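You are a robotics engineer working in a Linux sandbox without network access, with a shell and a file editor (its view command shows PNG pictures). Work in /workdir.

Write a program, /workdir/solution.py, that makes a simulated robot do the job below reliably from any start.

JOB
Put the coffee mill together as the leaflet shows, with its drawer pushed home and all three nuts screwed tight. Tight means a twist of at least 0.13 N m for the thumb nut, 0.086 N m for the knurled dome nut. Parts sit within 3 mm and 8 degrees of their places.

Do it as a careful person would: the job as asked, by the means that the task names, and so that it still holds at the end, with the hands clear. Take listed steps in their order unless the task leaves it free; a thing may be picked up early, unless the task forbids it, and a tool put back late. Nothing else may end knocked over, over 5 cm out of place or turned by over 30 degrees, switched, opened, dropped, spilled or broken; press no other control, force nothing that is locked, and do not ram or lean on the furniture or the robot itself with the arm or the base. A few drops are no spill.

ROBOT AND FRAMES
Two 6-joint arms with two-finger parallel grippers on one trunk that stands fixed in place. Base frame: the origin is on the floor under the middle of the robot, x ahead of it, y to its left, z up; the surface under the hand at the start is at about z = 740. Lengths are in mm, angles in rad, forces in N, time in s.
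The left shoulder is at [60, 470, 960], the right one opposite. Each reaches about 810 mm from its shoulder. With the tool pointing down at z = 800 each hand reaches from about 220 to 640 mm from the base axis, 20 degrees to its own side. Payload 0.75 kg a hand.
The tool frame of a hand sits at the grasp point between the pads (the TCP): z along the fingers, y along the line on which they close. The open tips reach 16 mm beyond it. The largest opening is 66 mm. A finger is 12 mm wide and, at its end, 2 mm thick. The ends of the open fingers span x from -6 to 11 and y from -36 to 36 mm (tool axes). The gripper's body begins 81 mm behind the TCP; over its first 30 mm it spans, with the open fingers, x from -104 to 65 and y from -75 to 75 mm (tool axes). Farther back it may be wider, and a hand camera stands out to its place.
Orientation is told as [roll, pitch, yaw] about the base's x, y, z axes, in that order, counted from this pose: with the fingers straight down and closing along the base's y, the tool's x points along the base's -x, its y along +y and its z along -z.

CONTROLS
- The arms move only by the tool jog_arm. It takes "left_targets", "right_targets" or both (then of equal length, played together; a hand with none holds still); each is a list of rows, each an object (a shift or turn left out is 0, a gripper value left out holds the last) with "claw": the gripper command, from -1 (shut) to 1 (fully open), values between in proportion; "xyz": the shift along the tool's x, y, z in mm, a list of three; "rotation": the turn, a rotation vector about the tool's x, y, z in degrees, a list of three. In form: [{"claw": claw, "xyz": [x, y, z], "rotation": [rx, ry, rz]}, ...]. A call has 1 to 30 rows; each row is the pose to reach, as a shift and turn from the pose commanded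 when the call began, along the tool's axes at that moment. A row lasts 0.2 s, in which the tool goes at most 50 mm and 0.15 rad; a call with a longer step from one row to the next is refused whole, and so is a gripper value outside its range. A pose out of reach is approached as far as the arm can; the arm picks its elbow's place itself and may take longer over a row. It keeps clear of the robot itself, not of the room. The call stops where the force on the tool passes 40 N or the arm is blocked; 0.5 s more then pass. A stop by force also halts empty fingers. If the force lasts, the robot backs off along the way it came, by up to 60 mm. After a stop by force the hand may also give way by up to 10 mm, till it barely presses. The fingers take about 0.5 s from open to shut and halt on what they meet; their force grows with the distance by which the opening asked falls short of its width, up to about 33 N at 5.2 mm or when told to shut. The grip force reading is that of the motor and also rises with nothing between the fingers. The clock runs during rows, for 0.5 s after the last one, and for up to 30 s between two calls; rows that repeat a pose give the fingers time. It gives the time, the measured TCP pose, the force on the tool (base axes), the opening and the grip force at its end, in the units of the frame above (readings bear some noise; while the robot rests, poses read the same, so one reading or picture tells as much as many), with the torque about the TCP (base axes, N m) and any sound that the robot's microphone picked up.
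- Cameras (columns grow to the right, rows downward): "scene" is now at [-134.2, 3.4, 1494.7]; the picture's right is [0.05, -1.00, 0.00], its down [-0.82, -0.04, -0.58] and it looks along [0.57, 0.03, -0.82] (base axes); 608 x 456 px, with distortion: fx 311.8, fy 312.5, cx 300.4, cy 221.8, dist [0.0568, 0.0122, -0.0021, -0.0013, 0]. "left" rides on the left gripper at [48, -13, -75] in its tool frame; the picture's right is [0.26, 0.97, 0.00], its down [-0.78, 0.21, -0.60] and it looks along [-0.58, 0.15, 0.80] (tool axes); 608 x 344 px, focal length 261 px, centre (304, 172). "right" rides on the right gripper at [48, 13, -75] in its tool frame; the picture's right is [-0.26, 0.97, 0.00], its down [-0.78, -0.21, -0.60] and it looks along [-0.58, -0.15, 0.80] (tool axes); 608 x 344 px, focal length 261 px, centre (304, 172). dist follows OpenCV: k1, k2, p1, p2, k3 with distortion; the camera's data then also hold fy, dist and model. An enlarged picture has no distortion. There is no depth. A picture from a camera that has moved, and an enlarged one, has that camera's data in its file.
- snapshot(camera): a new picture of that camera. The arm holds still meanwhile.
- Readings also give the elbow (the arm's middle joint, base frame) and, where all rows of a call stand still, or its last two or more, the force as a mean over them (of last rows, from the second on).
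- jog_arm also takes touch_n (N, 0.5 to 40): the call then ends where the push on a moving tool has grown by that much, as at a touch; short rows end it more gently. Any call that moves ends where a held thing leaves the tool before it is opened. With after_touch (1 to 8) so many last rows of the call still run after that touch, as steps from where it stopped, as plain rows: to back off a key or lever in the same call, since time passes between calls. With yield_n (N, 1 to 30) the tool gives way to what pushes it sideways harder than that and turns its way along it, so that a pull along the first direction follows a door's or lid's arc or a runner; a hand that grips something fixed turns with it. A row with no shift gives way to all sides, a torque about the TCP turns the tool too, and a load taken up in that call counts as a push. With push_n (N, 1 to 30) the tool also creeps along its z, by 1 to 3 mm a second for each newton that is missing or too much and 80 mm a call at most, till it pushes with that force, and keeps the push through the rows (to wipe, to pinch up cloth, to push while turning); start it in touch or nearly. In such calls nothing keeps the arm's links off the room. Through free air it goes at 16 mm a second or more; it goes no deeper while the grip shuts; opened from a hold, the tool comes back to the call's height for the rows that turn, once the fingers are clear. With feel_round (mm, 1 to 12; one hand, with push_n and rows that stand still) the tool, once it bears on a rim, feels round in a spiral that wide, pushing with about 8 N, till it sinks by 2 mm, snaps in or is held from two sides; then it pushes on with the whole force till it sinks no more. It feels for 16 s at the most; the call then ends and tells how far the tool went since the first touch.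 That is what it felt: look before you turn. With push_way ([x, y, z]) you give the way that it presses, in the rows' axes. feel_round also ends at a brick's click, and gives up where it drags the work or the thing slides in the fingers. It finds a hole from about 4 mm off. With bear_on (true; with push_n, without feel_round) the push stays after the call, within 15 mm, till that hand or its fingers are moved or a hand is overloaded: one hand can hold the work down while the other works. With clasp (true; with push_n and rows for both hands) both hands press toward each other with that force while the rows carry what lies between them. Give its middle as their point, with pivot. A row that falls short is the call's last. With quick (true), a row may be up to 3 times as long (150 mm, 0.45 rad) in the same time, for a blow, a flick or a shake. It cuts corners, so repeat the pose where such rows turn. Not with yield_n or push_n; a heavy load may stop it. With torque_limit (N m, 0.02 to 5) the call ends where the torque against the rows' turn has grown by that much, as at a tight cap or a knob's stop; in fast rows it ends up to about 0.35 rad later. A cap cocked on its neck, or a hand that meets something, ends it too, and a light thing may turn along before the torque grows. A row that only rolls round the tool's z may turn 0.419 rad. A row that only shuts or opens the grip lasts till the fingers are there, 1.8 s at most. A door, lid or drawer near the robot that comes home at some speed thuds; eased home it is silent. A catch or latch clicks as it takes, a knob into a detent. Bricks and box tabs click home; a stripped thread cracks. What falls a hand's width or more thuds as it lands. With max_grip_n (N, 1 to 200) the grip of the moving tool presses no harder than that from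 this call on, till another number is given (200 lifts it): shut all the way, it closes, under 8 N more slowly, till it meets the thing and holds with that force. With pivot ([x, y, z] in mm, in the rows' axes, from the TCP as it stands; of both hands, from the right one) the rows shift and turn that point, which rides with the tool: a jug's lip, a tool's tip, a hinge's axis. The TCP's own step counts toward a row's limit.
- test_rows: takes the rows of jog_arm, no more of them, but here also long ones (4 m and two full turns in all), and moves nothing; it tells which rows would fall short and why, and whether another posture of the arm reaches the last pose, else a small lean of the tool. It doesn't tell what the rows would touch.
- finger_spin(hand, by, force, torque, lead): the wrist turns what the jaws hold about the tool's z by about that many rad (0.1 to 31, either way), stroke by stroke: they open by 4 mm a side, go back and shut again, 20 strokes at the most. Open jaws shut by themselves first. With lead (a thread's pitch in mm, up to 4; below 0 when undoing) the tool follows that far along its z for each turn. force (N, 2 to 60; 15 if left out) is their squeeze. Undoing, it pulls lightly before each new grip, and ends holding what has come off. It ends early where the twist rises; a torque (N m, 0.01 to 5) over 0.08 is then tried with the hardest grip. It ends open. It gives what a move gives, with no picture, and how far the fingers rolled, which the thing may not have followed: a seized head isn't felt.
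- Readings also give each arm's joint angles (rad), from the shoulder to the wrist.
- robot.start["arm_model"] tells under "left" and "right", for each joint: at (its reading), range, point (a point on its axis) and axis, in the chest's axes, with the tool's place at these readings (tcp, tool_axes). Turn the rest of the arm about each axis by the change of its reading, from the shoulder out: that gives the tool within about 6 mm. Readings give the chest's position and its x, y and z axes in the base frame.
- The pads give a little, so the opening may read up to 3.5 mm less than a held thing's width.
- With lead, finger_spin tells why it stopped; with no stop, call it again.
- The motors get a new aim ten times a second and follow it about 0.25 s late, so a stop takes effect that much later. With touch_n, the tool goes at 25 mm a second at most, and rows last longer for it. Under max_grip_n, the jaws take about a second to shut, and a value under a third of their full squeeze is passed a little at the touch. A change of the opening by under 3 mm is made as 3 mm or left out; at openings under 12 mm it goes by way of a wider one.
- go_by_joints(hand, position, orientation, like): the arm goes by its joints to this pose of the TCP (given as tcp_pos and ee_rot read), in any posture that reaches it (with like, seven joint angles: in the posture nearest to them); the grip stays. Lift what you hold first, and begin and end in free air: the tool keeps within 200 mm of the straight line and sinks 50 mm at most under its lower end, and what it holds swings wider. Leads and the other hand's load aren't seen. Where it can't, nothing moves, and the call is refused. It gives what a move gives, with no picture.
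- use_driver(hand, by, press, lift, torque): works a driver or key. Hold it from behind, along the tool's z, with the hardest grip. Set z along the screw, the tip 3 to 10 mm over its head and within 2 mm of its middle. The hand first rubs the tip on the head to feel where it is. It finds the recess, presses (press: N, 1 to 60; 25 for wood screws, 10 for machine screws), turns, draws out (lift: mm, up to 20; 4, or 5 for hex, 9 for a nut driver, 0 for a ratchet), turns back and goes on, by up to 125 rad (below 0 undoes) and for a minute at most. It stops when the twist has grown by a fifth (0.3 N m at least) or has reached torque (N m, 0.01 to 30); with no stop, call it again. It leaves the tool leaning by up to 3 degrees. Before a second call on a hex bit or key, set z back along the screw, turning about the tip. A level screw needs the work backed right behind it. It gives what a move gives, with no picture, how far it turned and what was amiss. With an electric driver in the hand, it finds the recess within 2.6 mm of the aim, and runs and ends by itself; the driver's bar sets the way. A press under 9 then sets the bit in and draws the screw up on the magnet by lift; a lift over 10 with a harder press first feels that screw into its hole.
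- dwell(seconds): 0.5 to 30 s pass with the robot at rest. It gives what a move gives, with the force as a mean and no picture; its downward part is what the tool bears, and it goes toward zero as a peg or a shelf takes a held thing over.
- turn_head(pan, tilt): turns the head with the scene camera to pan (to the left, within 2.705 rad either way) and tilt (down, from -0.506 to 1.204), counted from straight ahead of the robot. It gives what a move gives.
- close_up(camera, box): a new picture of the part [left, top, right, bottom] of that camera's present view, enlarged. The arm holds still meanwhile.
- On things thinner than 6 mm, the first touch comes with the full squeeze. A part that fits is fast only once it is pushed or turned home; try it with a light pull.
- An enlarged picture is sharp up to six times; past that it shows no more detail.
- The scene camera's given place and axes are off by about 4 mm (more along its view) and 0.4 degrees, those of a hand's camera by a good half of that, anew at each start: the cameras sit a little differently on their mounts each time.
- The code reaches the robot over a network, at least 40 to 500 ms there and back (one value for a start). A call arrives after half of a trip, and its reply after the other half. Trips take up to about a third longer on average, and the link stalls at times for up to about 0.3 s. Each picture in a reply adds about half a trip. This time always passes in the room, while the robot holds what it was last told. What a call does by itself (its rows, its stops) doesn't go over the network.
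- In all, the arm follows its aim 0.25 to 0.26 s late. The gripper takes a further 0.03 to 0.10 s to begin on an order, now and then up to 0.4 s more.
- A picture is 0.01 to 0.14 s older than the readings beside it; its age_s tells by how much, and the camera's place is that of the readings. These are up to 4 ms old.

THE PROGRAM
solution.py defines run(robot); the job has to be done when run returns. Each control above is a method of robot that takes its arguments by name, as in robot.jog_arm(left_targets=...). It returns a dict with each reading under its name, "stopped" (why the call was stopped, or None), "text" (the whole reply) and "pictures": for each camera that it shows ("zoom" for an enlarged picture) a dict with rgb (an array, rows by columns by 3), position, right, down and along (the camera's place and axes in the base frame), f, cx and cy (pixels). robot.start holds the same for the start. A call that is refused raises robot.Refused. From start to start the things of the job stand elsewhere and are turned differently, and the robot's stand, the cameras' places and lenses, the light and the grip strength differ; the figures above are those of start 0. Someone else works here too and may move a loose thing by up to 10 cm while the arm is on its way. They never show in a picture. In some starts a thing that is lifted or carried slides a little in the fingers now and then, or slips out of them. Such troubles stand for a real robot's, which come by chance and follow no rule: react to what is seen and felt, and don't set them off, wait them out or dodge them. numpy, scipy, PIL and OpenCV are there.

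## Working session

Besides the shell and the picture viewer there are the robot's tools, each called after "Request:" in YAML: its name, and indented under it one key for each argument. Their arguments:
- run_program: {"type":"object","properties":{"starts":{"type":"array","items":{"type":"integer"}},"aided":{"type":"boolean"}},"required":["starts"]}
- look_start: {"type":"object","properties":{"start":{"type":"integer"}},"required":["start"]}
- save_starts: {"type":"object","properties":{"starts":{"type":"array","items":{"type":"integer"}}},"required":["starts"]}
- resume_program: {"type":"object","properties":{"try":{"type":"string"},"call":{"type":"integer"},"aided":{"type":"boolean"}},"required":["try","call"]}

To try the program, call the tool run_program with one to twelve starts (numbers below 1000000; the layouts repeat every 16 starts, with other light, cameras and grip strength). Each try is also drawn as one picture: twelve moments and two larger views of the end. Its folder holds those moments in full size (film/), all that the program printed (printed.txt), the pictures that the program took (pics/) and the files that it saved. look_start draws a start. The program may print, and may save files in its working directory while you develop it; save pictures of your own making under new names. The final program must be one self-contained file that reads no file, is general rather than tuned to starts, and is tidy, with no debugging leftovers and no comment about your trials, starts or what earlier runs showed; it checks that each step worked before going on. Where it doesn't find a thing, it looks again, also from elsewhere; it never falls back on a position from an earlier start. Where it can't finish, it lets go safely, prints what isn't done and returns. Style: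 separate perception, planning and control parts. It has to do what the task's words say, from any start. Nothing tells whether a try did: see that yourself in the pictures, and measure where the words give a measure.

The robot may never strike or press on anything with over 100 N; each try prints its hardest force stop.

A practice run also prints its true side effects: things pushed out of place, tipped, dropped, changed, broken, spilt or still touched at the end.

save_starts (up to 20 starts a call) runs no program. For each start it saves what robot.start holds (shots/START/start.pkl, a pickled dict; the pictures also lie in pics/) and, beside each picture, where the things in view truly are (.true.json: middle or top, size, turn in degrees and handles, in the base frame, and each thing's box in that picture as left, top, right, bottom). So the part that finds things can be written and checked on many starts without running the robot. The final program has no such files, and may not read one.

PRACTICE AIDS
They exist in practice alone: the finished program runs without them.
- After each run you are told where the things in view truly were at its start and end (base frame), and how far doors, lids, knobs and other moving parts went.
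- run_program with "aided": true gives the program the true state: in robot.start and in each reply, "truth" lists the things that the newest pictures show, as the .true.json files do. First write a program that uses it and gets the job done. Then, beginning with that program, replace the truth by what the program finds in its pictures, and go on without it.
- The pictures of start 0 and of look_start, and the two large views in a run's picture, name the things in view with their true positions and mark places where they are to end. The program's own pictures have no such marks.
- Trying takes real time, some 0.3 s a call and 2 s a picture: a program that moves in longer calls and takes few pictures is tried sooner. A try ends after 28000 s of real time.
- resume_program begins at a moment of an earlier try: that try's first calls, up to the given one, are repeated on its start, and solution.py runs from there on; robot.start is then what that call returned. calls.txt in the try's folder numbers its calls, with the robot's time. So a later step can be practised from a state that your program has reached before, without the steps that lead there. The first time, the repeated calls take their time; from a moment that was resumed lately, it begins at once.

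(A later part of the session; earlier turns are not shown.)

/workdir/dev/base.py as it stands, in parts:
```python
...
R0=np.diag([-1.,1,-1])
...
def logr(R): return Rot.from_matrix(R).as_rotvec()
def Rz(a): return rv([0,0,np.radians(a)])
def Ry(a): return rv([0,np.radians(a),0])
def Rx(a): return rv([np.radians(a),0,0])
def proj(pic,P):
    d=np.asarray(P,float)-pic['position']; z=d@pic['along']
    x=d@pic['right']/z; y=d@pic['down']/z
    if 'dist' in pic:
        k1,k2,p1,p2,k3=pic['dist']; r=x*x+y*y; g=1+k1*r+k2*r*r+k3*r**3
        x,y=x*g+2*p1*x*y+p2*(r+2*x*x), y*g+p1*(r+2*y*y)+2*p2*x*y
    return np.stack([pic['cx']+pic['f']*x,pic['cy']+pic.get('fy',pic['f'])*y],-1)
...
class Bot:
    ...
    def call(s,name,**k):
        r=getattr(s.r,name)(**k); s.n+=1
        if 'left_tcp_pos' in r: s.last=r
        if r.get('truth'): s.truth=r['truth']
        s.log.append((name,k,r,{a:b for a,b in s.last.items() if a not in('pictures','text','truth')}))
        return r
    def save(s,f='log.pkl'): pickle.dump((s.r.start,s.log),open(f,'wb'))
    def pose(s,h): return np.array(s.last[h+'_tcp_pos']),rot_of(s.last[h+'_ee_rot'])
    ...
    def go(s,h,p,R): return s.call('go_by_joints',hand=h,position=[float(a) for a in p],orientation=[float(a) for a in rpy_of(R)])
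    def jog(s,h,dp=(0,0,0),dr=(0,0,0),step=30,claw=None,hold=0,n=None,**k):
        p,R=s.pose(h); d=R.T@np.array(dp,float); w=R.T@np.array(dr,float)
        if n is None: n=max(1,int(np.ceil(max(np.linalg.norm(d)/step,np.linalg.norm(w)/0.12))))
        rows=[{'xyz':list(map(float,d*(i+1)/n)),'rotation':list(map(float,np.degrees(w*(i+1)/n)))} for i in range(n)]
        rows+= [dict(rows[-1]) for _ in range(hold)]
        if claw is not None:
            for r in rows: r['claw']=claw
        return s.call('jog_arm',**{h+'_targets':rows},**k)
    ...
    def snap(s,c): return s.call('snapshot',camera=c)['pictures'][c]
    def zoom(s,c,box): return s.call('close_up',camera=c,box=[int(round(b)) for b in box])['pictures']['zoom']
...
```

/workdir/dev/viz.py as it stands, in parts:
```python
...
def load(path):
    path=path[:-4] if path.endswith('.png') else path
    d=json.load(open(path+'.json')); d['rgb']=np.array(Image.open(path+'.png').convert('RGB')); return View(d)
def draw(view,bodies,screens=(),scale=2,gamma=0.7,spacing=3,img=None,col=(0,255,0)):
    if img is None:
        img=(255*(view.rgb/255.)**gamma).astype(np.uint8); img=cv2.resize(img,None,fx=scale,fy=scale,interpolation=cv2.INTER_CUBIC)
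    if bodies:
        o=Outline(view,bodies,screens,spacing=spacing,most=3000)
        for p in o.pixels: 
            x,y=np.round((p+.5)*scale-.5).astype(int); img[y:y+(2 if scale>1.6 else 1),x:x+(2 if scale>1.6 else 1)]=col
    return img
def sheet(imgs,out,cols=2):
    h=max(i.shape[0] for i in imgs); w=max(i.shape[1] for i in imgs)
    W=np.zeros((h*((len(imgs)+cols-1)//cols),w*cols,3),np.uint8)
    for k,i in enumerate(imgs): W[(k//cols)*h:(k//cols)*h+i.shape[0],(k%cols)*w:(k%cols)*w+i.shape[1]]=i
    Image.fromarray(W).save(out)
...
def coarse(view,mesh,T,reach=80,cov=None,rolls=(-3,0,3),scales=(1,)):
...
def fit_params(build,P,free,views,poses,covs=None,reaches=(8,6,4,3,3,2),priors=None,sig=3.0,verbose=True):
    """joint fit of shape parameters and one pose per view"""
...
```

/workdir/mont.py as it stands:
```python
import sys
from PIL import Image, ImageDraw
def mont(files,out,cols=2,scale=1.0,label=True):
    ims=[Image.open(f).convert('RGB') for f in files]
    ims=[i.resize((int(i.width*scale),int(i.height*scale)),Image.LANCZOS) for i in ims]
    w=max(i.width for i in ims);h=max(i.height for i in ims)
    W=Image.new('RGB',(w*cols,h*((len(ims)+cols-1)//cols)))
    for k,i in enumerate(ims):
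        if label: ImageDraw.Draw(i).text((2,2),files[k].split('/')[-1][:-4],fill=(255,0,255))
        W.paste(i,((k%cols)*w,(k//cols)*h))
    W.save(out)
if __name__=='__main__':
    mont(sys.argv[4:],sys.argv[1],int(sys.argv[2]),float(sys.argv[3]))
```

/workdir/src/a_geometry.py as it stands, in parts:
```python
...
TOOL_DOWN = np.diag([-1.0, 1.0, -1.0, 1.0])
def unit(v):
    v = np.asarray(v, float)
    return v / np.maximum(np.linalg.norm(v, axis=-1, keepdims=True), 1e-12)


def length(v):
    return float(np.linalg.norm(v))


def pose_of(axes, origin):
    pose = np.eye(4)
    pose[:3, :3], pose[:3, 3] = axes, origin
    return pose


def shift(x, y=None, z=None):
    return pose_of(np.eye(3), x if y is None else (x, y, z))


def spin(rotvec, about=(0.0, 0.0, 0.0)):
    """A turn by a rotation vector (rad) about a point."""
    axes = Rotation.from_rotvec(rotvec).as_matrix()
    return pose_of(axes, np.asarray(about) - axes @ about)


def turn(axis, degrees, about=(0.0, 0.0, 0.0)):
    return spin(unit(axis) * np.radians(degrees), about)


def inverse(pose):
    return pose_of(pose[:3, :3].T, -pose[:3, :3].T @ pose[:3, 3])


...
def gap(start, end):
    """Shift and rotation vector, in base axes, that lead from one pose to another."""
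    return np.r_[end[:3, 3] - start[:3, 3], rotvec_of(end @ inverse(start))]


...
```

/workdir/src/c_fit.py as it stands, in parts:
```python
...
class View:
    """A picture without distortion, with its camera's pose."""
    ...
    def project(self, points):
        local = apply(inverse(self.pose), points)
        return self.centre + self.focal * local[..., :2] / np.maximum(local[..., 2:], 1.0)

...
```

View /workdir/pics/b.png

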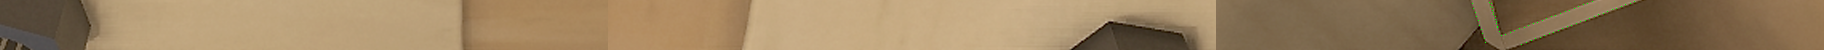

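View /workdir/pics/c.png

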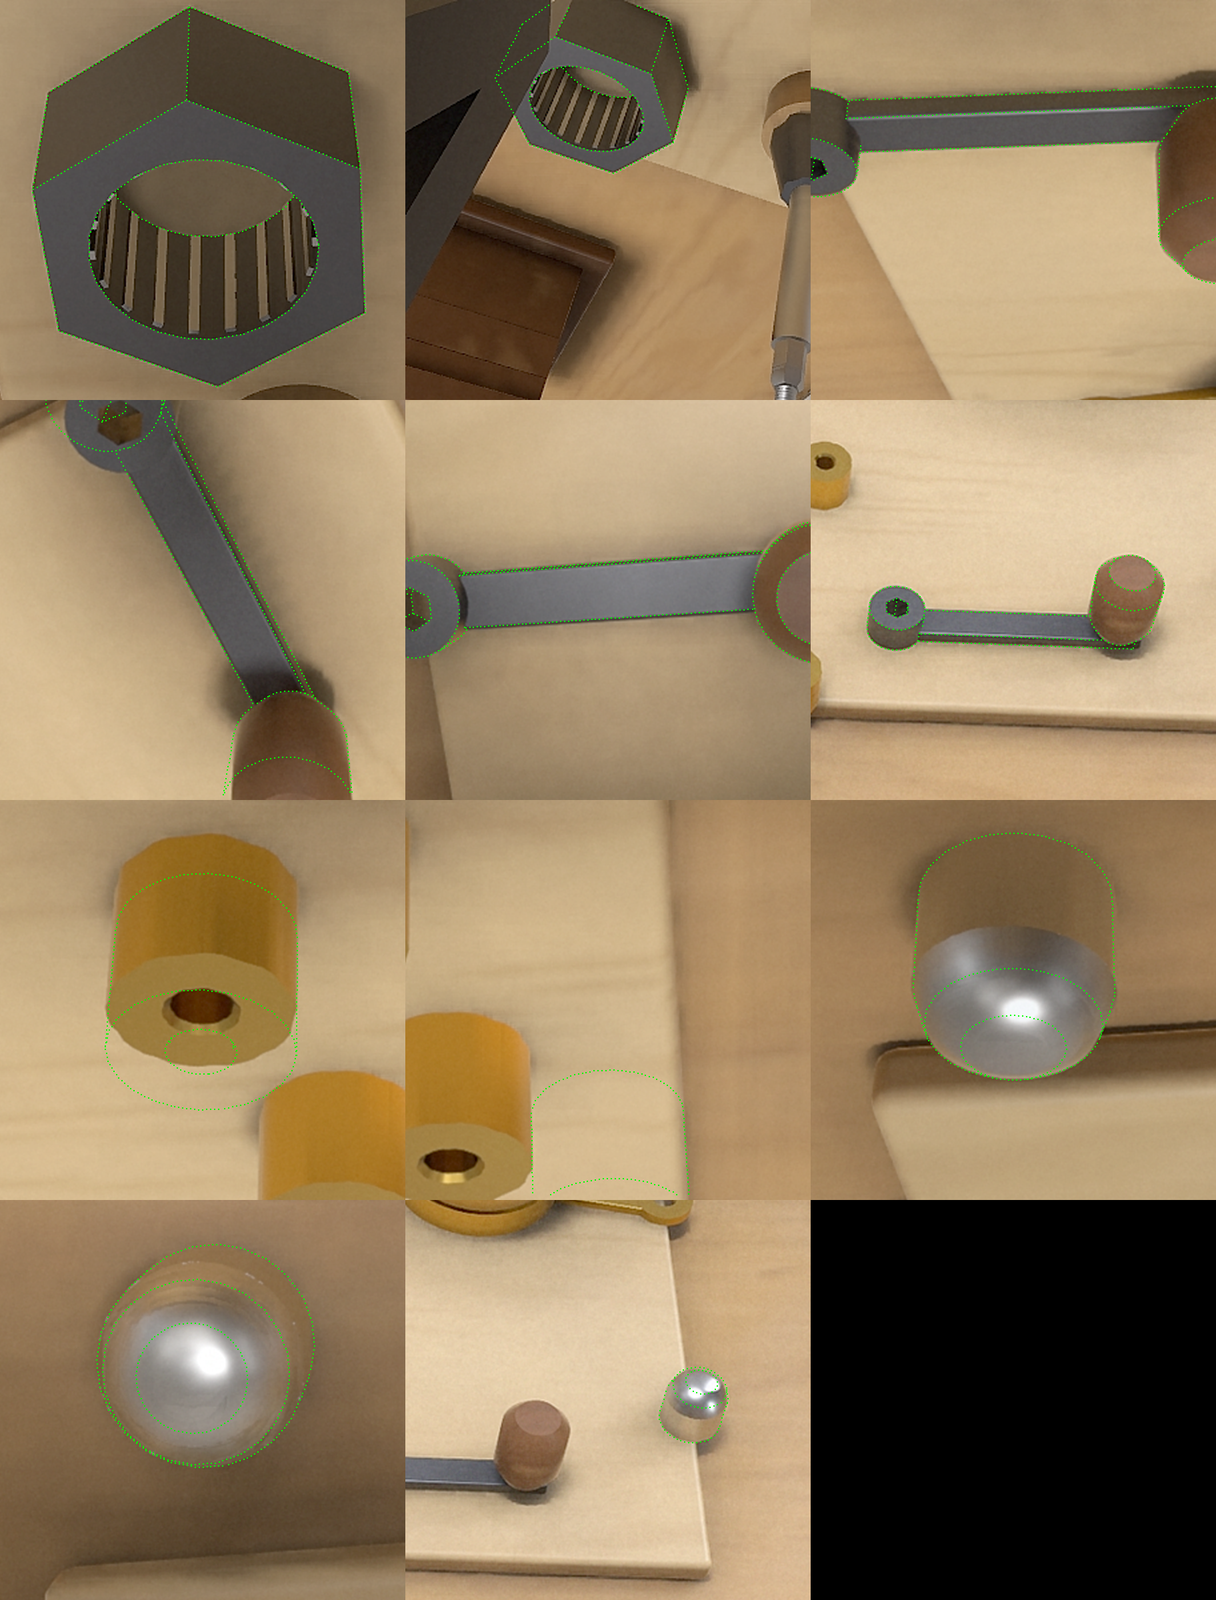

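```bash
cd /workdir
cat > solution.py <<'EOF'
import sys; sys.path.insert(0,'/workdir/dev')
from base import *
def run(robot):
    b=Bot(robot)
    b.go('right',[300,-400,1050],R0)
    for R in (R0,Rz(-90)@R0,Rz(90)@Rx(0)@R0):
        b.go('left',[280,250,980],R)
        pic=robot.start['pictures']['scene']; c=proj(pic,[280,250,1040])
        b.zoom('scene',[c[0]-100,c[1]-75,c[0]+100,c[1]+75])
    b.go('left',[330,150,950],Rz(180)@Ry(0)@R0) if False else None
    b.go('left',[330,150,950],Rz(-150)@R0); b.snap('left')
    b.go('left',[330,250,900],R0)
    for c in (1,.4,-.2,-.6,-1):
        r=b.jog('left',claw=c,hold=3); print(c,r['left_gripper_width'],r['left_grip_force']); b.snap('left')
    b.jog('left',claw=1,hold=3)
    b.go('left',[410,120,900],R0)
    p0,Q0=b.pose('left'); print(p0); b.snap('left')
    def show(tag):
        p,Q=b.pose('left'); print(tag,b.n,p-p0,np.degrees(logr(Q@Q0.T)),b.last['left_wrist_force'],b.last['left_ft_torque'])
    for d in ([1,0,0],)*4+([-1,0,0],)*6+([0,1,0],)*4+([0,-1,0],)*6+([0,0,1],)*4+([0,0,-1],)*6:
        b.jog('left',d); show(d)
    b.snap('left')
    for d in ([10,0,0],[-10,0,0],[0,10,0],[0,-10,0],[0,0,-20],[0,0,20]):
        b.jog('left',d); show(d); b.snap('left')
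    for w in ([.05,0,0],[-.05,0,0],[0,.05,0],[0,-.05,0],[0,0,.2],[0,0,-.2]):
        b.jog('left',dr=w); show(w); b.snap('left')
    b.call('dwell',seconds=3); show('dwell')
    b.save()
EOF
```

```text
(no output)
```

Request:
run_program:
  starts: [0]
  aided: true

```text
start 0: the program ran to its end; ended at 98 s after 79 calls; force stops 0; side effects: none; picture: runs/006_start0/film.png
truly, at the start (base frame, mm): coffee mill box middle [440.0, 120.0, 791.0], turned -164.0 degrees; mill drawer middle [534.0, 431.0, 768.0], turned 68.0 degrees; ring burr middle [410.0, 258.0, 759.0], turned 86.0 degrees; burr spindle middle [613.0, 280.0, 804.0], turned -93.0 degrees; mill hopper middle [613.0, -136.0, 776.0], turned 80.0 degrees; mill crank middle [460.0, -106.0, 768.0], turned -90.0 degrees; thumb nut middle [428.0, -28.0, 758.0], turned -35.0 degrees; thumb nut middle [525.0, -39.0, 758.0], turned -108.0 degrees; knurled dome nut middle [492.0, -208.0, 760.0], turned 148.0 degrees; hopper board middle [545.0, -105.0, 745.0], turned -90.0 degrees
truly, at the end (base frame, mm): coffee mill box middle [440.0, 120.0, 791.0], turned -164.0 degrees; mill drawer middle [534.0, 431.0, 768.0], turned 68.0 degrees; ring burr middle [410.0, 258.0, 759.0], turned 86.0 degrees; burr spindle middle [613.0, 280.0, 804.0], turned -93.0 degrees; mill hopper middle [613.0, -136.0, 776.0], turned 80.0 degrees; mill crank middle [460.0, -106.0, 768.0], turned -90.0 degrees; thumb nut middle [428.0, -28.0, 758.0], turned -35.0 degrees; thumb nut middle [525.0, -39.0, 758.0], turned -108.0 degrees; knurled dome nut middle [492.0, -208.0, 760.0], turned 148.0 degrees; burr board middle [545.0, 328.0, 752.0], turned -93.0 degrees; hopper board middle [545.0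, -105.0, 745.0], turned -90.0 degrees; coffee mill leaflet middle [793.0, 84.0, 873.0], turned -89.0 degrees
 39 [-2.5  0.2 -8.6] [ 0.46  0.46 -0.01] [7.8, -8.9, -1.7] [-0.01, 0.06, -0.04]
[0, -1, 0] 40 [-3.1  0.5 -8.4] [ 0.57  0.57 -0.01] [-0.2, 1.3, -3.6] [-0.09, -0.05, -0.07]
[0, -1, 0] 41 [-3.3  0.5 -8.2] [ 0.69  0.69 -0.02] [-1.0, 2.5, -3.7] [-0.11, -0.01, -0.11]
[0, -1, 0] 42 [-2.4 -0.2 -6.3] [ 0.57  0.57 -0.01] [-3.5, 4.8, -3.8] [-0.1, -0.06, -0.11]
[0, -1, 0] 43 [-2.5 -0.6 -6. ] [ 0.52  0.46 -0.01] [-4.1, 5.2, -1.8] [-0.01, 0.01, -0.11]
[0, 0, 1] 44 [-2.2 -1.8 -4.1] [ 0.4   0.4  -0.01] [-4.3, 6.9, -1.9] [-0.13, -0.02, -0.15]
[0, 0, 1] 45 [-2.2 -2.  -3.9] [ 0.4   0.4  -0.01] [-2.2, 2.1, -2.5] [-0.05, -0.06, -0.05]
[0, 0, 1] 46 [-2.5 -1.7 -3.7] [ 0.46  0.46 -0.01] [-3.4, 4.6, -2.0] [-0.11, -0.07, -0.07]
[0, 0, 1] 47 [-2.5 -1.6 -3.6] [ 0.57  0.57 -0.01] [-0.9, 2.0, -2.6] [-0.06, -0.05, -0.07]
[0, 0, -1] 48 [-2.4 -1.7 -3.4] [ 0.57  0.46 -0.01] [-1.7, 3.1, -1.6] [0.09, 0.11, -0.09]
[0, 0, -1] 49 [-2.1 -2.1 -3.2] [ 0.52  0.34 -0.01] [-2.0, 3.7, -0.5] [0.06, 0.12, -0.05]
[0, 0, -1] 50 [-2.1 -2.5 -3.1] [ 0.4   0.4  -0.01] [-4.7, 4.7, -0.9] [0.05, 0.07, -0.12]
[0, 0, -1] 51 [-1.5 -2.9 -2.9] [ 0.29  0.17 -0.01] [-1.8, 1.9, 0.5] [0.1, 0.1, -0.03]
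[0, 0, -1] 52 [-1.5 -3.  -2.8] [ 0.29  0.17 -0.01] [-1.4, 2.3, -0.9] [0.05, 0.11, -0.02]
[0, 0, -1] 53 [-0.5 -4.  -2.9] [-0.   -0.11  0.  ] [3.0, -2.2, 1.7] [0.08, 0.08, -0.07]
[10, 0, 0] 55 [ 3.8 -4.  -3.2] [0.11 0.06 0.11] [-8.9, 8.0, -0.8] [-0.08, -0.06, 0.11]
[-10, 0, 0] 57 [-0.2 -2.6 -9.6] [ 0.52  0.4  -0.01] [9.4, -8.4, -1.8] [0.03, 0.1, -0.09]
[0, 10, 0] 59 [-4.6  4.6 -9.7] [0.57 0.46 0.1 ] [8.3, -9.6, -1.6] [0.03, 0.07, 0.1]
[0, -10, 0] 61 [-2.6 -1.1 -1.6] [-0.    0.   -0.11] [-7.6, 8.8, 0.3] [-0.06, -0.06, -0.12]
[0, 0, -20] 63 [ -0.1  -4.5 -16.8] [-0.4  -0.52  0.  ] [2.4, -0.3, 4.0] [0.05, 0.05, -0.09]
[0, 0, 20] 65 [ -4.2  -0.9 -13.5] [ 0.92  0.8  -0.02] [-1.1, 1.3, -5.0] [-0.07, -0.06, -0.08]
[0.05, 0, 0] 67 [-2.5 -2.3 -1.7] [ 2.98 -0.11 -0.04] [-7.7, 9.0, -1.2] [-0.1, 0.02, -0.11]
[-0.05, 0, 0] 69 [-2.2 -6.9 -6.2] [0.69 0.29 0.04] [6.5, -6.8, -0.4] [0.12, -0.01, 0.13]
[0, 0.05, 0] 71 [-4.1 -5.3 -2.8] [0.23 2.69 0.11] [-9.4, 8.8, 0.4] [0.04, -0.12, 0.12]
[0, -0.05, 0] 73 [ -0.3  -3.5 -10.3] [0.69 0.69 0.1 ] [10.1, -9.3, -1.9] [-0.01, 0.11, -0.07]
[0, 0, 0.2] 75 [ -1.6  -4.2 -11. ] [ 0.53  0.45 10.99] [6.5, -6.5, -2.4] [0.0, -0.12, -0.15]
[0, 0, -0.2] 77 [ -2.1  -3.2 -10.7] [0.63 0.69 0.79] [3.4, -2.4, -2.5] [-0.14, -0.06, 0.17]
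dwell 79 [ -1.9  -3.1 -10. ] [0.57 0.69 0.5 ] [2.6, -3.2, -2.9] [-0.14, -0.04, 0.12]
```

```bash
cd /workdir && head -26 runs/006_start0/printed.txt; P=runs/006_start0/pics; python3 mont.py pics/a.png 3 1 $(ls $P/*.png | tail -n +4 | head -9)
```

```text
1 65.9 0.0
0.4 45.9 0.1
-0.2 25.9 0.0
-0.6 13.0 0.0
-1 0.0 25.7
[407.3 125.1 891.5]
[1, 0, 0] 24 [ 1.  -0.9  0.6] [0. 0. 0.] [-7.0, 8.6, 0.1] [-0.06, -0.07, -0.12]
[1, 0, 0] 25 [ 1.1 -1.2  0.8] [0. 0. 0.] [-9.3, 8.2, -1.8] [-0.08, -0.14, -0.14]
[1, 0, 0] 26 [ 2.1 -2.4 -0.5] [-0.    0.06  0.  ] [-9.0, 8.6, -1.0] [-0.03, -0.12, -0.06]
[1, 0, 0] 27 [ 2.6 -2.9 -0.7] [-0.    0.06  0.  ] [-9.2, 8.7, -1.1] [-0.07, -0.15, -0.01]
[-1, 0, 0] 28 [ 2.6 -2.7 -0.7] [-0.    0.06  0.  ] [-4.8, 3.5, -0.1] [0.08, 0.0, 0.01]
[-1, 0, 0] 29 [ 2.9 -3.  -0.7] [-0.11 -0.    0.  ] [2.3, -0.5, 1.7] [0.11, 0.05, -0.06]
[-1, 0, 0] 30 [ 3.  -3.1 -0.9] [-0.11 -0.11  0.  ] [3.2, -2.9, 1.9] [0.11, 0.08, -0.09]
[-1, 0, 0] 31 [ 1.6 -1.9 -3.8] [ 0.11  0.06 -0.  ] [5.2, -4.9, 0.9] [-0.01, 0.04, -0.09]
[-1, 0, 0] 32 [ 0.2 -1.2 -5.1] [0.29 0.29 0.05] [8.5, -7.5, 0.3] [0.0, 0.06, -0.1]
[-1, 0, 0] 33 [-0.9 -1.8 -5.4] [ 0.29  0.4  -0.01] [7.7, -6.5, -1.2] [0.05, 0.11, -0.1]
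[0, 1, 0] 34 [-1.2 -1.6 -5.9] [ 0.4   0.4  -0.01] [8.8, -7.7, 0.6] [0.04, 0.12, -0.06]
[0, 1, 0] 35 [-1.3 -1.5 -5.9] [ 0.4   0.4  -0.01] [8.1, -6.6, -0.9] [0.08, 0.14, -0.06]
[0, 1, 0] 36 [-1.5 -1.1 -6.8] [ 0.4   0.4  -0.01] [8.3, -8.6, -1.2] [0.02, 0.12, -0.01]
[0, 1, 0] 37 [-2.5  0.1 -8.4] [ 0.57  0.57 -0.01] [8.2, -9.5, -1.4] [0.04, 0.1, 0.06]
[0, -1, 0] 38 [-2.5  0.2 -8.7] [ 0.46  0.46 -0.01] [7.2, -6.8, -1.3] [0.02, 0.06, -0.03]
[0, -1, 0] 39 [-2.5  0.2 -8.6] [ 0.46  0.46 -0.01] [7.8, -8.9, -1.7] [-0.01, 0.06, -0.04]
[0, -1, 0] 40 [-3.1  0.5 -8.4] [ 0.57  0.57 -0.01] [-0.2, 1.3, -3.6] [-0.09, -0.05, -0.07]
[0, -1, 0] 41 [-3.3  0.5 -8.2] [ 0.69  0.69 -0.02] [-1.0, 2.5, -3.7] [-0.11, -0.01, -0.11]
[0, -1, 0] 42 [-2.4 -0.2 -6.3] [ 0.57  0.57 -0.01] [-3.5, 4.8, -3.8] [-0.1, -0.06, -0.11]
[0, -1, 0] 43 [-2.5 -0.6 -6. ] [ 0.52  0.46 -0.01] [-4.1, 5.2, -1.8] [-0.01, 0.01, -0.11]
```

View /workdir/pics/a.png

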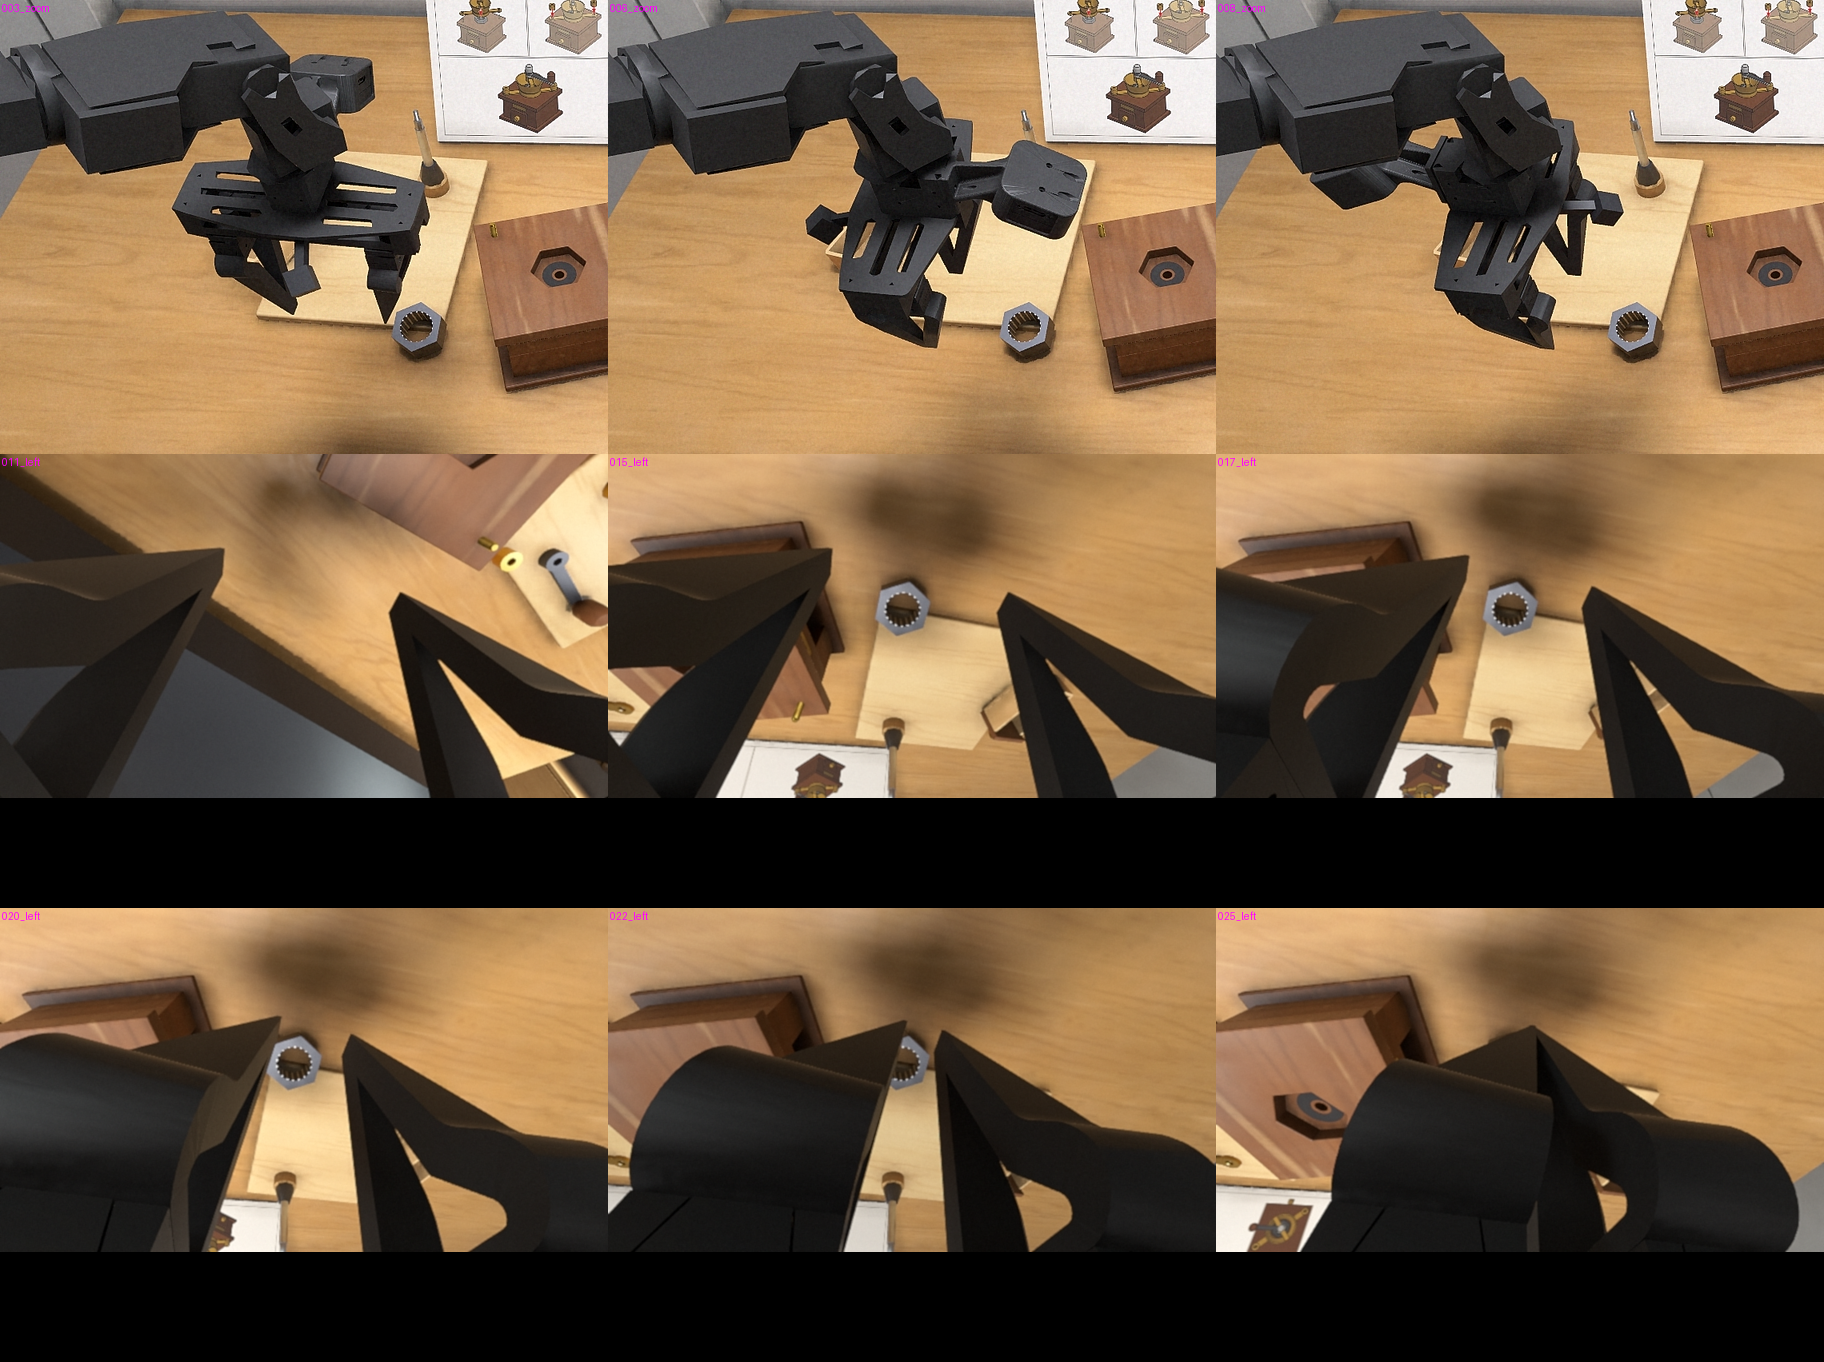

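```bash
cd /workdir && cat > src/e_kin.py <<'EOF'

# =============================================================================
# Planning: what the arms reach.
# =============================================================================


class Kinematics:
    """One arm: waist, shoulder, elbow and a wrist whose three axes meet."""

    def __init__(self, model, chest):
        used = [0, 1, 3, 4, 5, 6]
        self.axes, self.points = unit(np.array(model["axis"])[used]), np.array(model["point"])[used] + chest
        self.at, self.range = np.array(model["at"])[used], np.array(model["range"])[used]
        self.shoulder, elbow, wrist = self.points[[1, 2, 4]]
        self.upper, self.fore = length(elbow - self.shoulder), length(wrist - elbow)
        self.hand = length(np.array(model["tcp"]) + chest - wrist)
        self.side = float(np.sign(self.axes[0, 2]))
        rise = unit(elbow - self.shoulder)
        self.crook = float(np.arctan2(rise @ (turn(Z, np.degrees(self.side * self.at[0]))[:3, 0]), rise[2]) - self.at[1])

    def frames(self, q):
        """The elbow's place, the wrist's place and the tool's axes."""
        plane = spin(Z * self.side * q[0])
        elbow = self.shoulder + (plane @ spin(Y * (q[1] + self.crook)))[:3, 2] * self.upper
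        forearm = plane @ spin(Y * (q[1] + q[2]))
        tool = forearm @ spin(Z * self.side * q[3]) @ spin(Y * q[4]) @ spin(Z * self.side * q[5])
        return elbow, elbow + forearm[:3, 2] * self.fore, tool[:3, :3]

    def forward(self, q):
        _, wrist, axes = self.frames(q)
        return pose_of(axes, wrist + axes[:, 2] * self.hand)

    def stretch(self, pose):
        """How far the wrist is from the shoulder with the tool at this pose."""
        return length(pose[:3, 3] - pose[:3, 2] * self.hand - self.shoulder)

    def solve(self, pose):
        """The joint angles for a pose, with the elbow up and the wrist bent down."""
        reach = pose[:3, 3] - pose[:3, 2] * self.hand - self.shoulder
        span = min(length(reach), self.upper + self.fore - 1e-3)
        waist = np.arctan2(reach[1], reach[0])
        bend = np.arccos((span ** 2 - self.upper ** 2 - self.fore ** 2) / (2 * self.upper * self.fore))
        lean = (np.arctan2(length(reach[:2]), reach[2])
                - np.arctan2(self.fore * np.sin(bend), self.upper + self.fore * np.cos(bend)))
        rest = (spin(Z * waist) @ spin(Y * (lean + bend)))[:3, :3].T @ pose[:3, :3]
        roll, twist = np.arctan2(rest[1, 2], rest[0, 2]), np.arctan2(rest[2, 1], -rest[2, 0])
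        return np.array([self.side * waist, lean - self.crook, bend + self.crook,
                         self.side * roll, np.arccos(np.clip(rest[2, 2], -1, 1)), self.side * twist])
EOF
cat >> dev/viz.py <<'EOF'
exec(open('/workdir/src/e_kin.py').read())
def read_pose(r,h): return pose_of(Rotation.from_euler('xyz',r[h+'_ee_rot']).as_matrix(),r[h+'_tcp_pos'])@TOOL_DOWN
def row_pose(row): return shift(row.get('xyz',[0,0,0]))@spin(np.radians(row.get('rotation',[0,0,0])))
EOF
cat > dev/an1.py <<'EOF'
exec(open('/workdir/dev/viz.py').read())
start,log=pickle.load(open('/workdir/runs/006_start0/log.pkl','rb'))
for h in ('right','left'):
    K=Kinematics(start['arm_model'][h],np.array(start['chest position']))
    print(K.upper,K.fore,K.hand,K.crook,K.side,np.round(K.solve(read_pose(start,h))*1000),K.at*1000, gap(K.forward(K.at),read_pose(start,h)))
np.set_printoptions(precision=1)
q0=None
for n,(name,k,r,last) in enumerate(log):
    if name=='go_by_joints' and k['hand']=='left': C=pose_of(Rotation.from_euler('xyz',k['orientation']).as_matrix(),k['position'])@TOOL_DOWN
    elif name=='jog_arm': C=C@row_pose(k['left_targets'][-1])
    elif name!='dwell': continue
    qc=K.solve(C); q=K.solve(read_pose(r,'left'))
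    if n>=21:
        if q0 is None: q0=q
        print(n+1,'cmd',(qc-q0)*1000,'q',(q-q0)*1000,'lag',(qc-q)*1000)
    else: print(n+1,(qc-q)*1000)
EOF
python3 dev/an1.py
```

```text
305.89472045133436 300.00068333255507 199.74831663871396 0.19592663157550277 1.0 [ 900.  258. 1284.    1. 1621.  895.] [ 900.07  258.13 1282.99    1.05 1622.28  894.66] [ 0.09 -0.03 -0.3   0.   -0.   -0.  ]
305.8737157717218 300.0509790019023 199.64721385483958 0.19577510667381634 -1.0 [1045.  195. 1270.   -1. 1698. 1042.] [1045.1   195.13 1269.55    0.17 1698.9  1040.74] [ 0.22  0.11  0.02  0.   -0.    0.  ]
2 [ -3.6 -20.3  -0.3  -0.8  -1.3  -3.2]
4 [ -0.3 -17.8  -3.8   2.   -3.2  -9.8]
6 [ -1.1 -17.2  -3.8  -1.2  -4.5  10.9]
8 [  6.1  -7.9 -15.2  -1.1  -0.4  -7.5]
10 [ -3.8 -21.1  -4.2   0.3   3.3   7.1]
11 [ -2.6 -21.   -4.7   0.3   3.7   6.4]
13 [ -1.7 -21.1  -4.6  -1.2   2.1   6. ]
15 [ -1.5 -20.3  -5.3  -1.2   2.    6.3]
17 [ -1.3 -20.2  -5.5  -1.2   2.1   6.5]
19 [ -0.5 -19.   -6.7  -1.2   2.1   7.2]
21 [  0.6 -18.   -7.8  -3.    3.4   7.3]
22 cmd [  4.   -4.8 -21.6  -1.4   5.1   4.5] q [0. 0. 0. 0. 0. 0.] lag [  4.   -4.8 -21.6  -1.4   5.1   4.5]
24 cmd [  2.6  -2.3 -25.9  -1.4   7.    3.1] q [-0.1  4.  -8.9 -0.   5.  -0.1] lag [  2.7  -6.3 -16.9  -1.4   2.    3.2]
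25 cmd [  1.2   0.2 -30.2  -1.4   8.8   1.7] q [  0.2   4.7 -11.    0.    6.2   0.2] lag [  1.   -4.5 -19.2  -1.4   2.6   1.5]
26 cmd [ -0.3   2.6 -34.5  -1.4  10.7   0.3] q [  0.2  12.  -19.1   0.7   7.8  -0. ] lag [ -0.4  -9.4 -15.5  -2.1   2.9   0.3]
27 cmd [ -1.7   5.1 -38.9  -1.4  12.5  -1.1] q [  0.2  14.7 -23.    0.7   9.   -0. ] lag [ -1.8  -9.6 -15.9  -2.1   3.5  -1.1]
28 cmd [ -0.3   2.6 -34.5  -1.4  10.7   0.3] q [ -0.1  14.2 -22.2   0.7   8.7  -0.3] lag [ -0.1 -11.6 -12.4  -2.1   2.    0.6]
29 cmd [  1.2   0.2 -30.2  -1.4   8.8   1.7] q [ -0.4  14.2 -22.2   1.5   6.6  -0.8] lag [  1.6 -14.   -8.   -2.9   2.2   2.5]
30 cmd [  2.6  -2.3 -25.9  -1.4   7.    3.1] q [  0.2  13.9 -21.    0.    4.3   0.2] lag [  2.4 -16.2  -4.9  -1.4   2.7   2.9]
31 cmd [  4.   -4.8 -21.6  -1.4   5.2   4.5] q [  0.7  14.2 -11.3  -0.7  -0.8   0.9] lag [  3.3 -19.  -10.3  -0.7   5.9   3.6]
32 cmd [  5.4  -7.2 -17.3  -1.4   3.3   6. ] q [ 1.4 14.  -6.3  0.  -0.6  2.3] lag [  4.  -21.2 -11.   -1.4   4.    3.6]
33 cmd [  6.9  -9.6 -13.1  -1.4   1.5   7.4] q [ 3.3 14.1 -5.4  1.5 -0.2  2.7] lag [  3.6 -23.8  -7.7  -2.9   1.7   4.7]
34 cmd [  5.4 -12.1  -8.8  -1.4  -0.3   6. ] q [ 4.  14.5 -4.2  0.1 -0.3  3.8] lag [  1.4 -26.6  -4.6  -1.5   0.    2.1]
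35 cmd [  4.  -14.5  -4.6  -1.4  -2.1   4.5] q [ 4.  14.  -3.4  0.1 -0.7  3.8] lag [ -0.  -28.5  -1.2  -1.5  -1.4   0.7]
36 cmd [  2.6 -16.9  -0.4  -1.4  -3.9   3.1] q [ 3.7 13.6  0.5  0.1 -4.2  3.6] lag [ -1.2 -30.5  -0.9  -1.5   0.3  -0.5]
37 cmd [  1.1 -19.3   3.8  -1.4  -5.7   1.7] q [ 3.4 13.1  7.1  0.1 -6.   3.2] lag [ -2.3 -32.4  -3.3  -1.5   0.3  -1.5]
38 cmd [  2.6 -16.9  -0.4  -1.4  -3.9   3.1] q [  3.3  11.2  11.3   0.1 -11.2   3.1] lag [ -0.7 -28.2 -11.7  -1.5   7.3  -0. ]
39 cmd [  4.  -14.5  -4.6  -1.4  -2.1   4.5] q [  3.3  11.1  11.1   0.1 -10.9   3.1] lag [  0.7 -25.6 -15.7  -1.5   8.8   1.4]
40 cmd [  5.4 -12.1  -8.8  -1.4  -0.3   6. ] q [ 3.7 10.7 11.3  0.1 -7.8  3.5] lag [  1.7 -22.8 -20.1  -1.5   7.5   2.5]
41 cmd [  6.9  -9.7 -13.1  -1.4   1.5   7.4] q [ 4.  11.9  8.5  0.1 -3.5  3.7] lag [  2.9 -21.5 -21.6  -1.5   5.    3.7]
42 cmd [  8.3  -7.2 -17.4  -1.4   3.4   8.8] q [ 3.7 11.6  2.3  0.1  0.2  3.5] lag [  4.6 -18.8 -19.7  -1.5   3.1   5.3]
43 cmd [  9.7  -4.8 -21.7  -1.4   5.2  10.2] q [ 4.7 10.5  3.1 -0.6 -1.6  4.7] lag [  5.  -15.3 -24.8  -0.8   6.8   5.5]
44 cmd [  9.7  -5.9 -23.2  -1.4   7.9  10.2] q [ 5.7 10.5 -3.6  0.1  3.   5.5] lag [  4.  -16.4 -19.6  -1.5   4.9   4.7]
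45 cmd [  9.7  -7.  -24.7  -1.4  10.5  10.3] q [ 6.  10.7 -4.8  0.1  3.9  5.8] lag [  3.7 -17.8 -20.   -1.5   6.6   4.4]
46 cmd [  9.7  -8.2 -26.3  -1.4  13.2  10.3] q [ 6.  10.  -4.2  0.2  5.5  5.8] lag [  3.7 -18.2 -22.1  -1.5   7.7   4.4]
47 cmd [  9.7  -9.3 -27.8  -1.4  15.9  10.3] q [ 5.9 11.6 -7.3  0.1  9.8  5.6] lag [  3.9 -20.9 -20.5  -1.5   6.1   4.6]
48 cmd [  9.7  -8.1 -26.3  -1.4  13.2  10.3] q [ 6.4 10.9 -6.8 -1.3  8.6  6.7] lag [  3.3 -19.1 -19.5  -0.1   4.6   3.6]
49 cmd [  9.7  -7.  -24.8  -1.4  10.6  10.3] q [ 6.9 10.9 -7.5 -2.   7.2  7.3] lag [  2.9 -17.9 -17.2   0.6   3.3   2.9]
50 cmd [  9.7  -5.9 -23.2  -1.4   7.9  10.3] q [ 6.6 11.3 -8.5  0.2  7.1  6.4] lag [  3.2 -17.2 -14.7  -1.6   0.8   3.9]
51 cmd [  9.7  -4.7 -21.7  -1.4   5.2  10.3] q [ 6.9 10.5 -8.  -1.3  3.1  7.2] lag [  2.9 -15.3 -13.7  -0.1   2.1   3.1]
52 cmd [  9.7  -3.6 -20.2  -1.4   2.6  10.3] q [ 7.  10.7 -8.6 -1.3  3.6  7.3] lag [  2.7 -14.3 -11.6  -0.1  -1.    2.9]
53 cmd [  9.7  -2.5 -18.7  -1.4  -0.1  10.3] q [ 7.  10.8 -8.5 -1.3 -3.7  7.4] lag [  2.7 -13.2 -10.1  -0.1   3.6   2.8]
55 cmd [ -4.4  22.4 -62.2  -1.4  18.6  -3.9] q [  0.6  24.1 -30.7  -0.7   8.7   2.8] lag [ -5.   -1.7 -31.5  -0.7   9.9  -6.7]
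57 cmd [  9.7  -2.5 -18.5  -1.4  -0.2  10.2] q [ 4.6 24.6 -8.9 -1.4 -4.4  4.8] lag [  5.1 -27.1  -9.7  -0.    4.2   5.4]
59 cmd [ -4.7 -26.5  23.5  -1.4 -18.2  -4.2] q [  0.5  -2.   37.9  -1.4 -23.2   2.8] lag [ -5.2 -24.5 -14.5   0.1   5.   -7. ]
61 cmd [  9.7  -2.5 -18.5  -1.4  -0.2  10.3] q [ 5.3 -1.8  8.8  0.1 -7.   3.3] lag [  4.4  -0.7 -27.3  -1.5   6.8   7. ]
63 cmd [  9.7  21.6   9.8  -1.4 -52.6  10.2] q [  7.2  22.7  19.6  -1.4 -53.6   7.6] lag [ 2.5 -1.1 -9.8 -0.   1.   2.5]
65 cmd [  9.7  -1.8 -19.8  -1.4   0.4  10.2] q [  7.9  22.4   9.1  -1.2 -10.2   7.9] lag [  1.8 -24.1 -28.9  -0.2  10.6   2.3]
67 cmd [ 23.6  23.8 -63.2 -37.   54.4  34.7] q [ 22.1  26.5 -38.8 -38.2  48.4  32.1] lag [  1.5  -2.8 -24.4   1.3   6.    2.6]
69 cmd [  9.7  -1.8 -19.8  -1.4   0.3  11. ] q [ 14.9  26.9 -24.8  -4.7  10.   17.1] lag [ -5.2 -28.7   5.    3.3  -9.7  -6.1]
71 cmd [ -4.4  23.4 -62.6  34.6  53.8 -13.6] q [  1.2  31.4 -43.5  31.3  48.3  -5.7] lag [ -5.6  -7.9 -19.1   3.3   5.4  -7.9]
73 cmd [  9.7  -1.8 -19.7  -1.4   0.3  10.6] q [  5.4  31.3 -18.    0.2   3.7   7.1] lag [  4.3 -33.1  -1.7  -1.6  -3.4   3.5]
75 cmd [  6.6  -2.6 -18.4   6.5  -1.3 205.1] q [  6.6  26.9  -8.    4.6  -7.4 197. ] lag [  0.  -29.5 -10.5   1.9   6.    8.1]
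77 cmd [  9.3  -2.2 -19.1  -0.4  -0.5   9.9] q [ 7.1 26.1 -7.6  1.5 -2.3 20.4] lag [  2.2 -28.3 -11.5  -1.9   1.8 -10.5]
79 cmd [  9.3  -2.2 -19.1  -0.4  -0.5   9.9] q [ 6.4 25.1 -8.2  2.  -1.3 14.6] lag [  2.8 -27.3 -10.9  -2.4   0.8  -4.7]
```

```bash
cd /workdir && cat > dev/an2.py <<'EOF'
exec(open('/workdir/dev/viz.py').read())
start,log=pickle.load(open('/workdir/runs/005_start6/log.pkl','rb'))
for name,k,r,last in log:
    if name=='snapshot': v=View(r['pictures']['left']); T=read_pose(last,'left'); print(inverse(T)@v.pose); break
for h in ('left','right'):
    print(np.round(np.mean([inverse(read_pose(s,h))@View(s['pictures'][h]).pose for s in [pickle.load(open(f'/workdir/shots/{i}/start.pkl','rb')) for i in range(16)]],0),4).tolist())
cam=inverse(T)@v.pose; v.pose=cam
# rectify inner faces
ims=[]
for y in (33,-33):
    xs=np.arange(-45,45,.1); zs=np.arange(-60,25,.1); XX,ZZ=np.meshgrid(xs,zs)
    uv=v.project(np.stack([XX,XX*0+y,ZZ],-1)).astype(np.float32)
    im=cv2.remap((255*(v.rgb/255.)**.45).astype(np.uint8),uv,None,cv2.INTER_CUBIC)
    for g in range(-40,45,10): im[:,int((g+45)*10)]=(0,255,0) if g else (255,0,0)
    for g in range(-60,25,10): im[int((g+60)*10)]=(0,255,0) if g else (255,0,0)
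    ims.append(im)
sheet(ims,'/workdir/pics/a.png')
EOF
python3 dev/an2.py
```

```text
[[  0.26  -0.78  -0.58  47.97]
 [  0.97   0.21   0.15 -12.97]
 [  0.    -0.6    0.8  -74.6 ]
 [  0.     0.     0.     1.  ]]
[[0.2559, -0.7759, -0.5766, 47.6611], [0.9667, 0.2053, 0.1527, -12.6221], [-0.0001, -0.5965, 0.8026, -74.8447], [0.0, 0.0, 0.0, 1.0]]
[[-0.2561, -0.7759, -0.5766, 47.7352], [0.9666, -0.2057, -0.1527, 12.4885], [-0.0001, -0.5965, 0.8026, -74.3947], [0.0, 0.0, 0.0, 1.0]]
```

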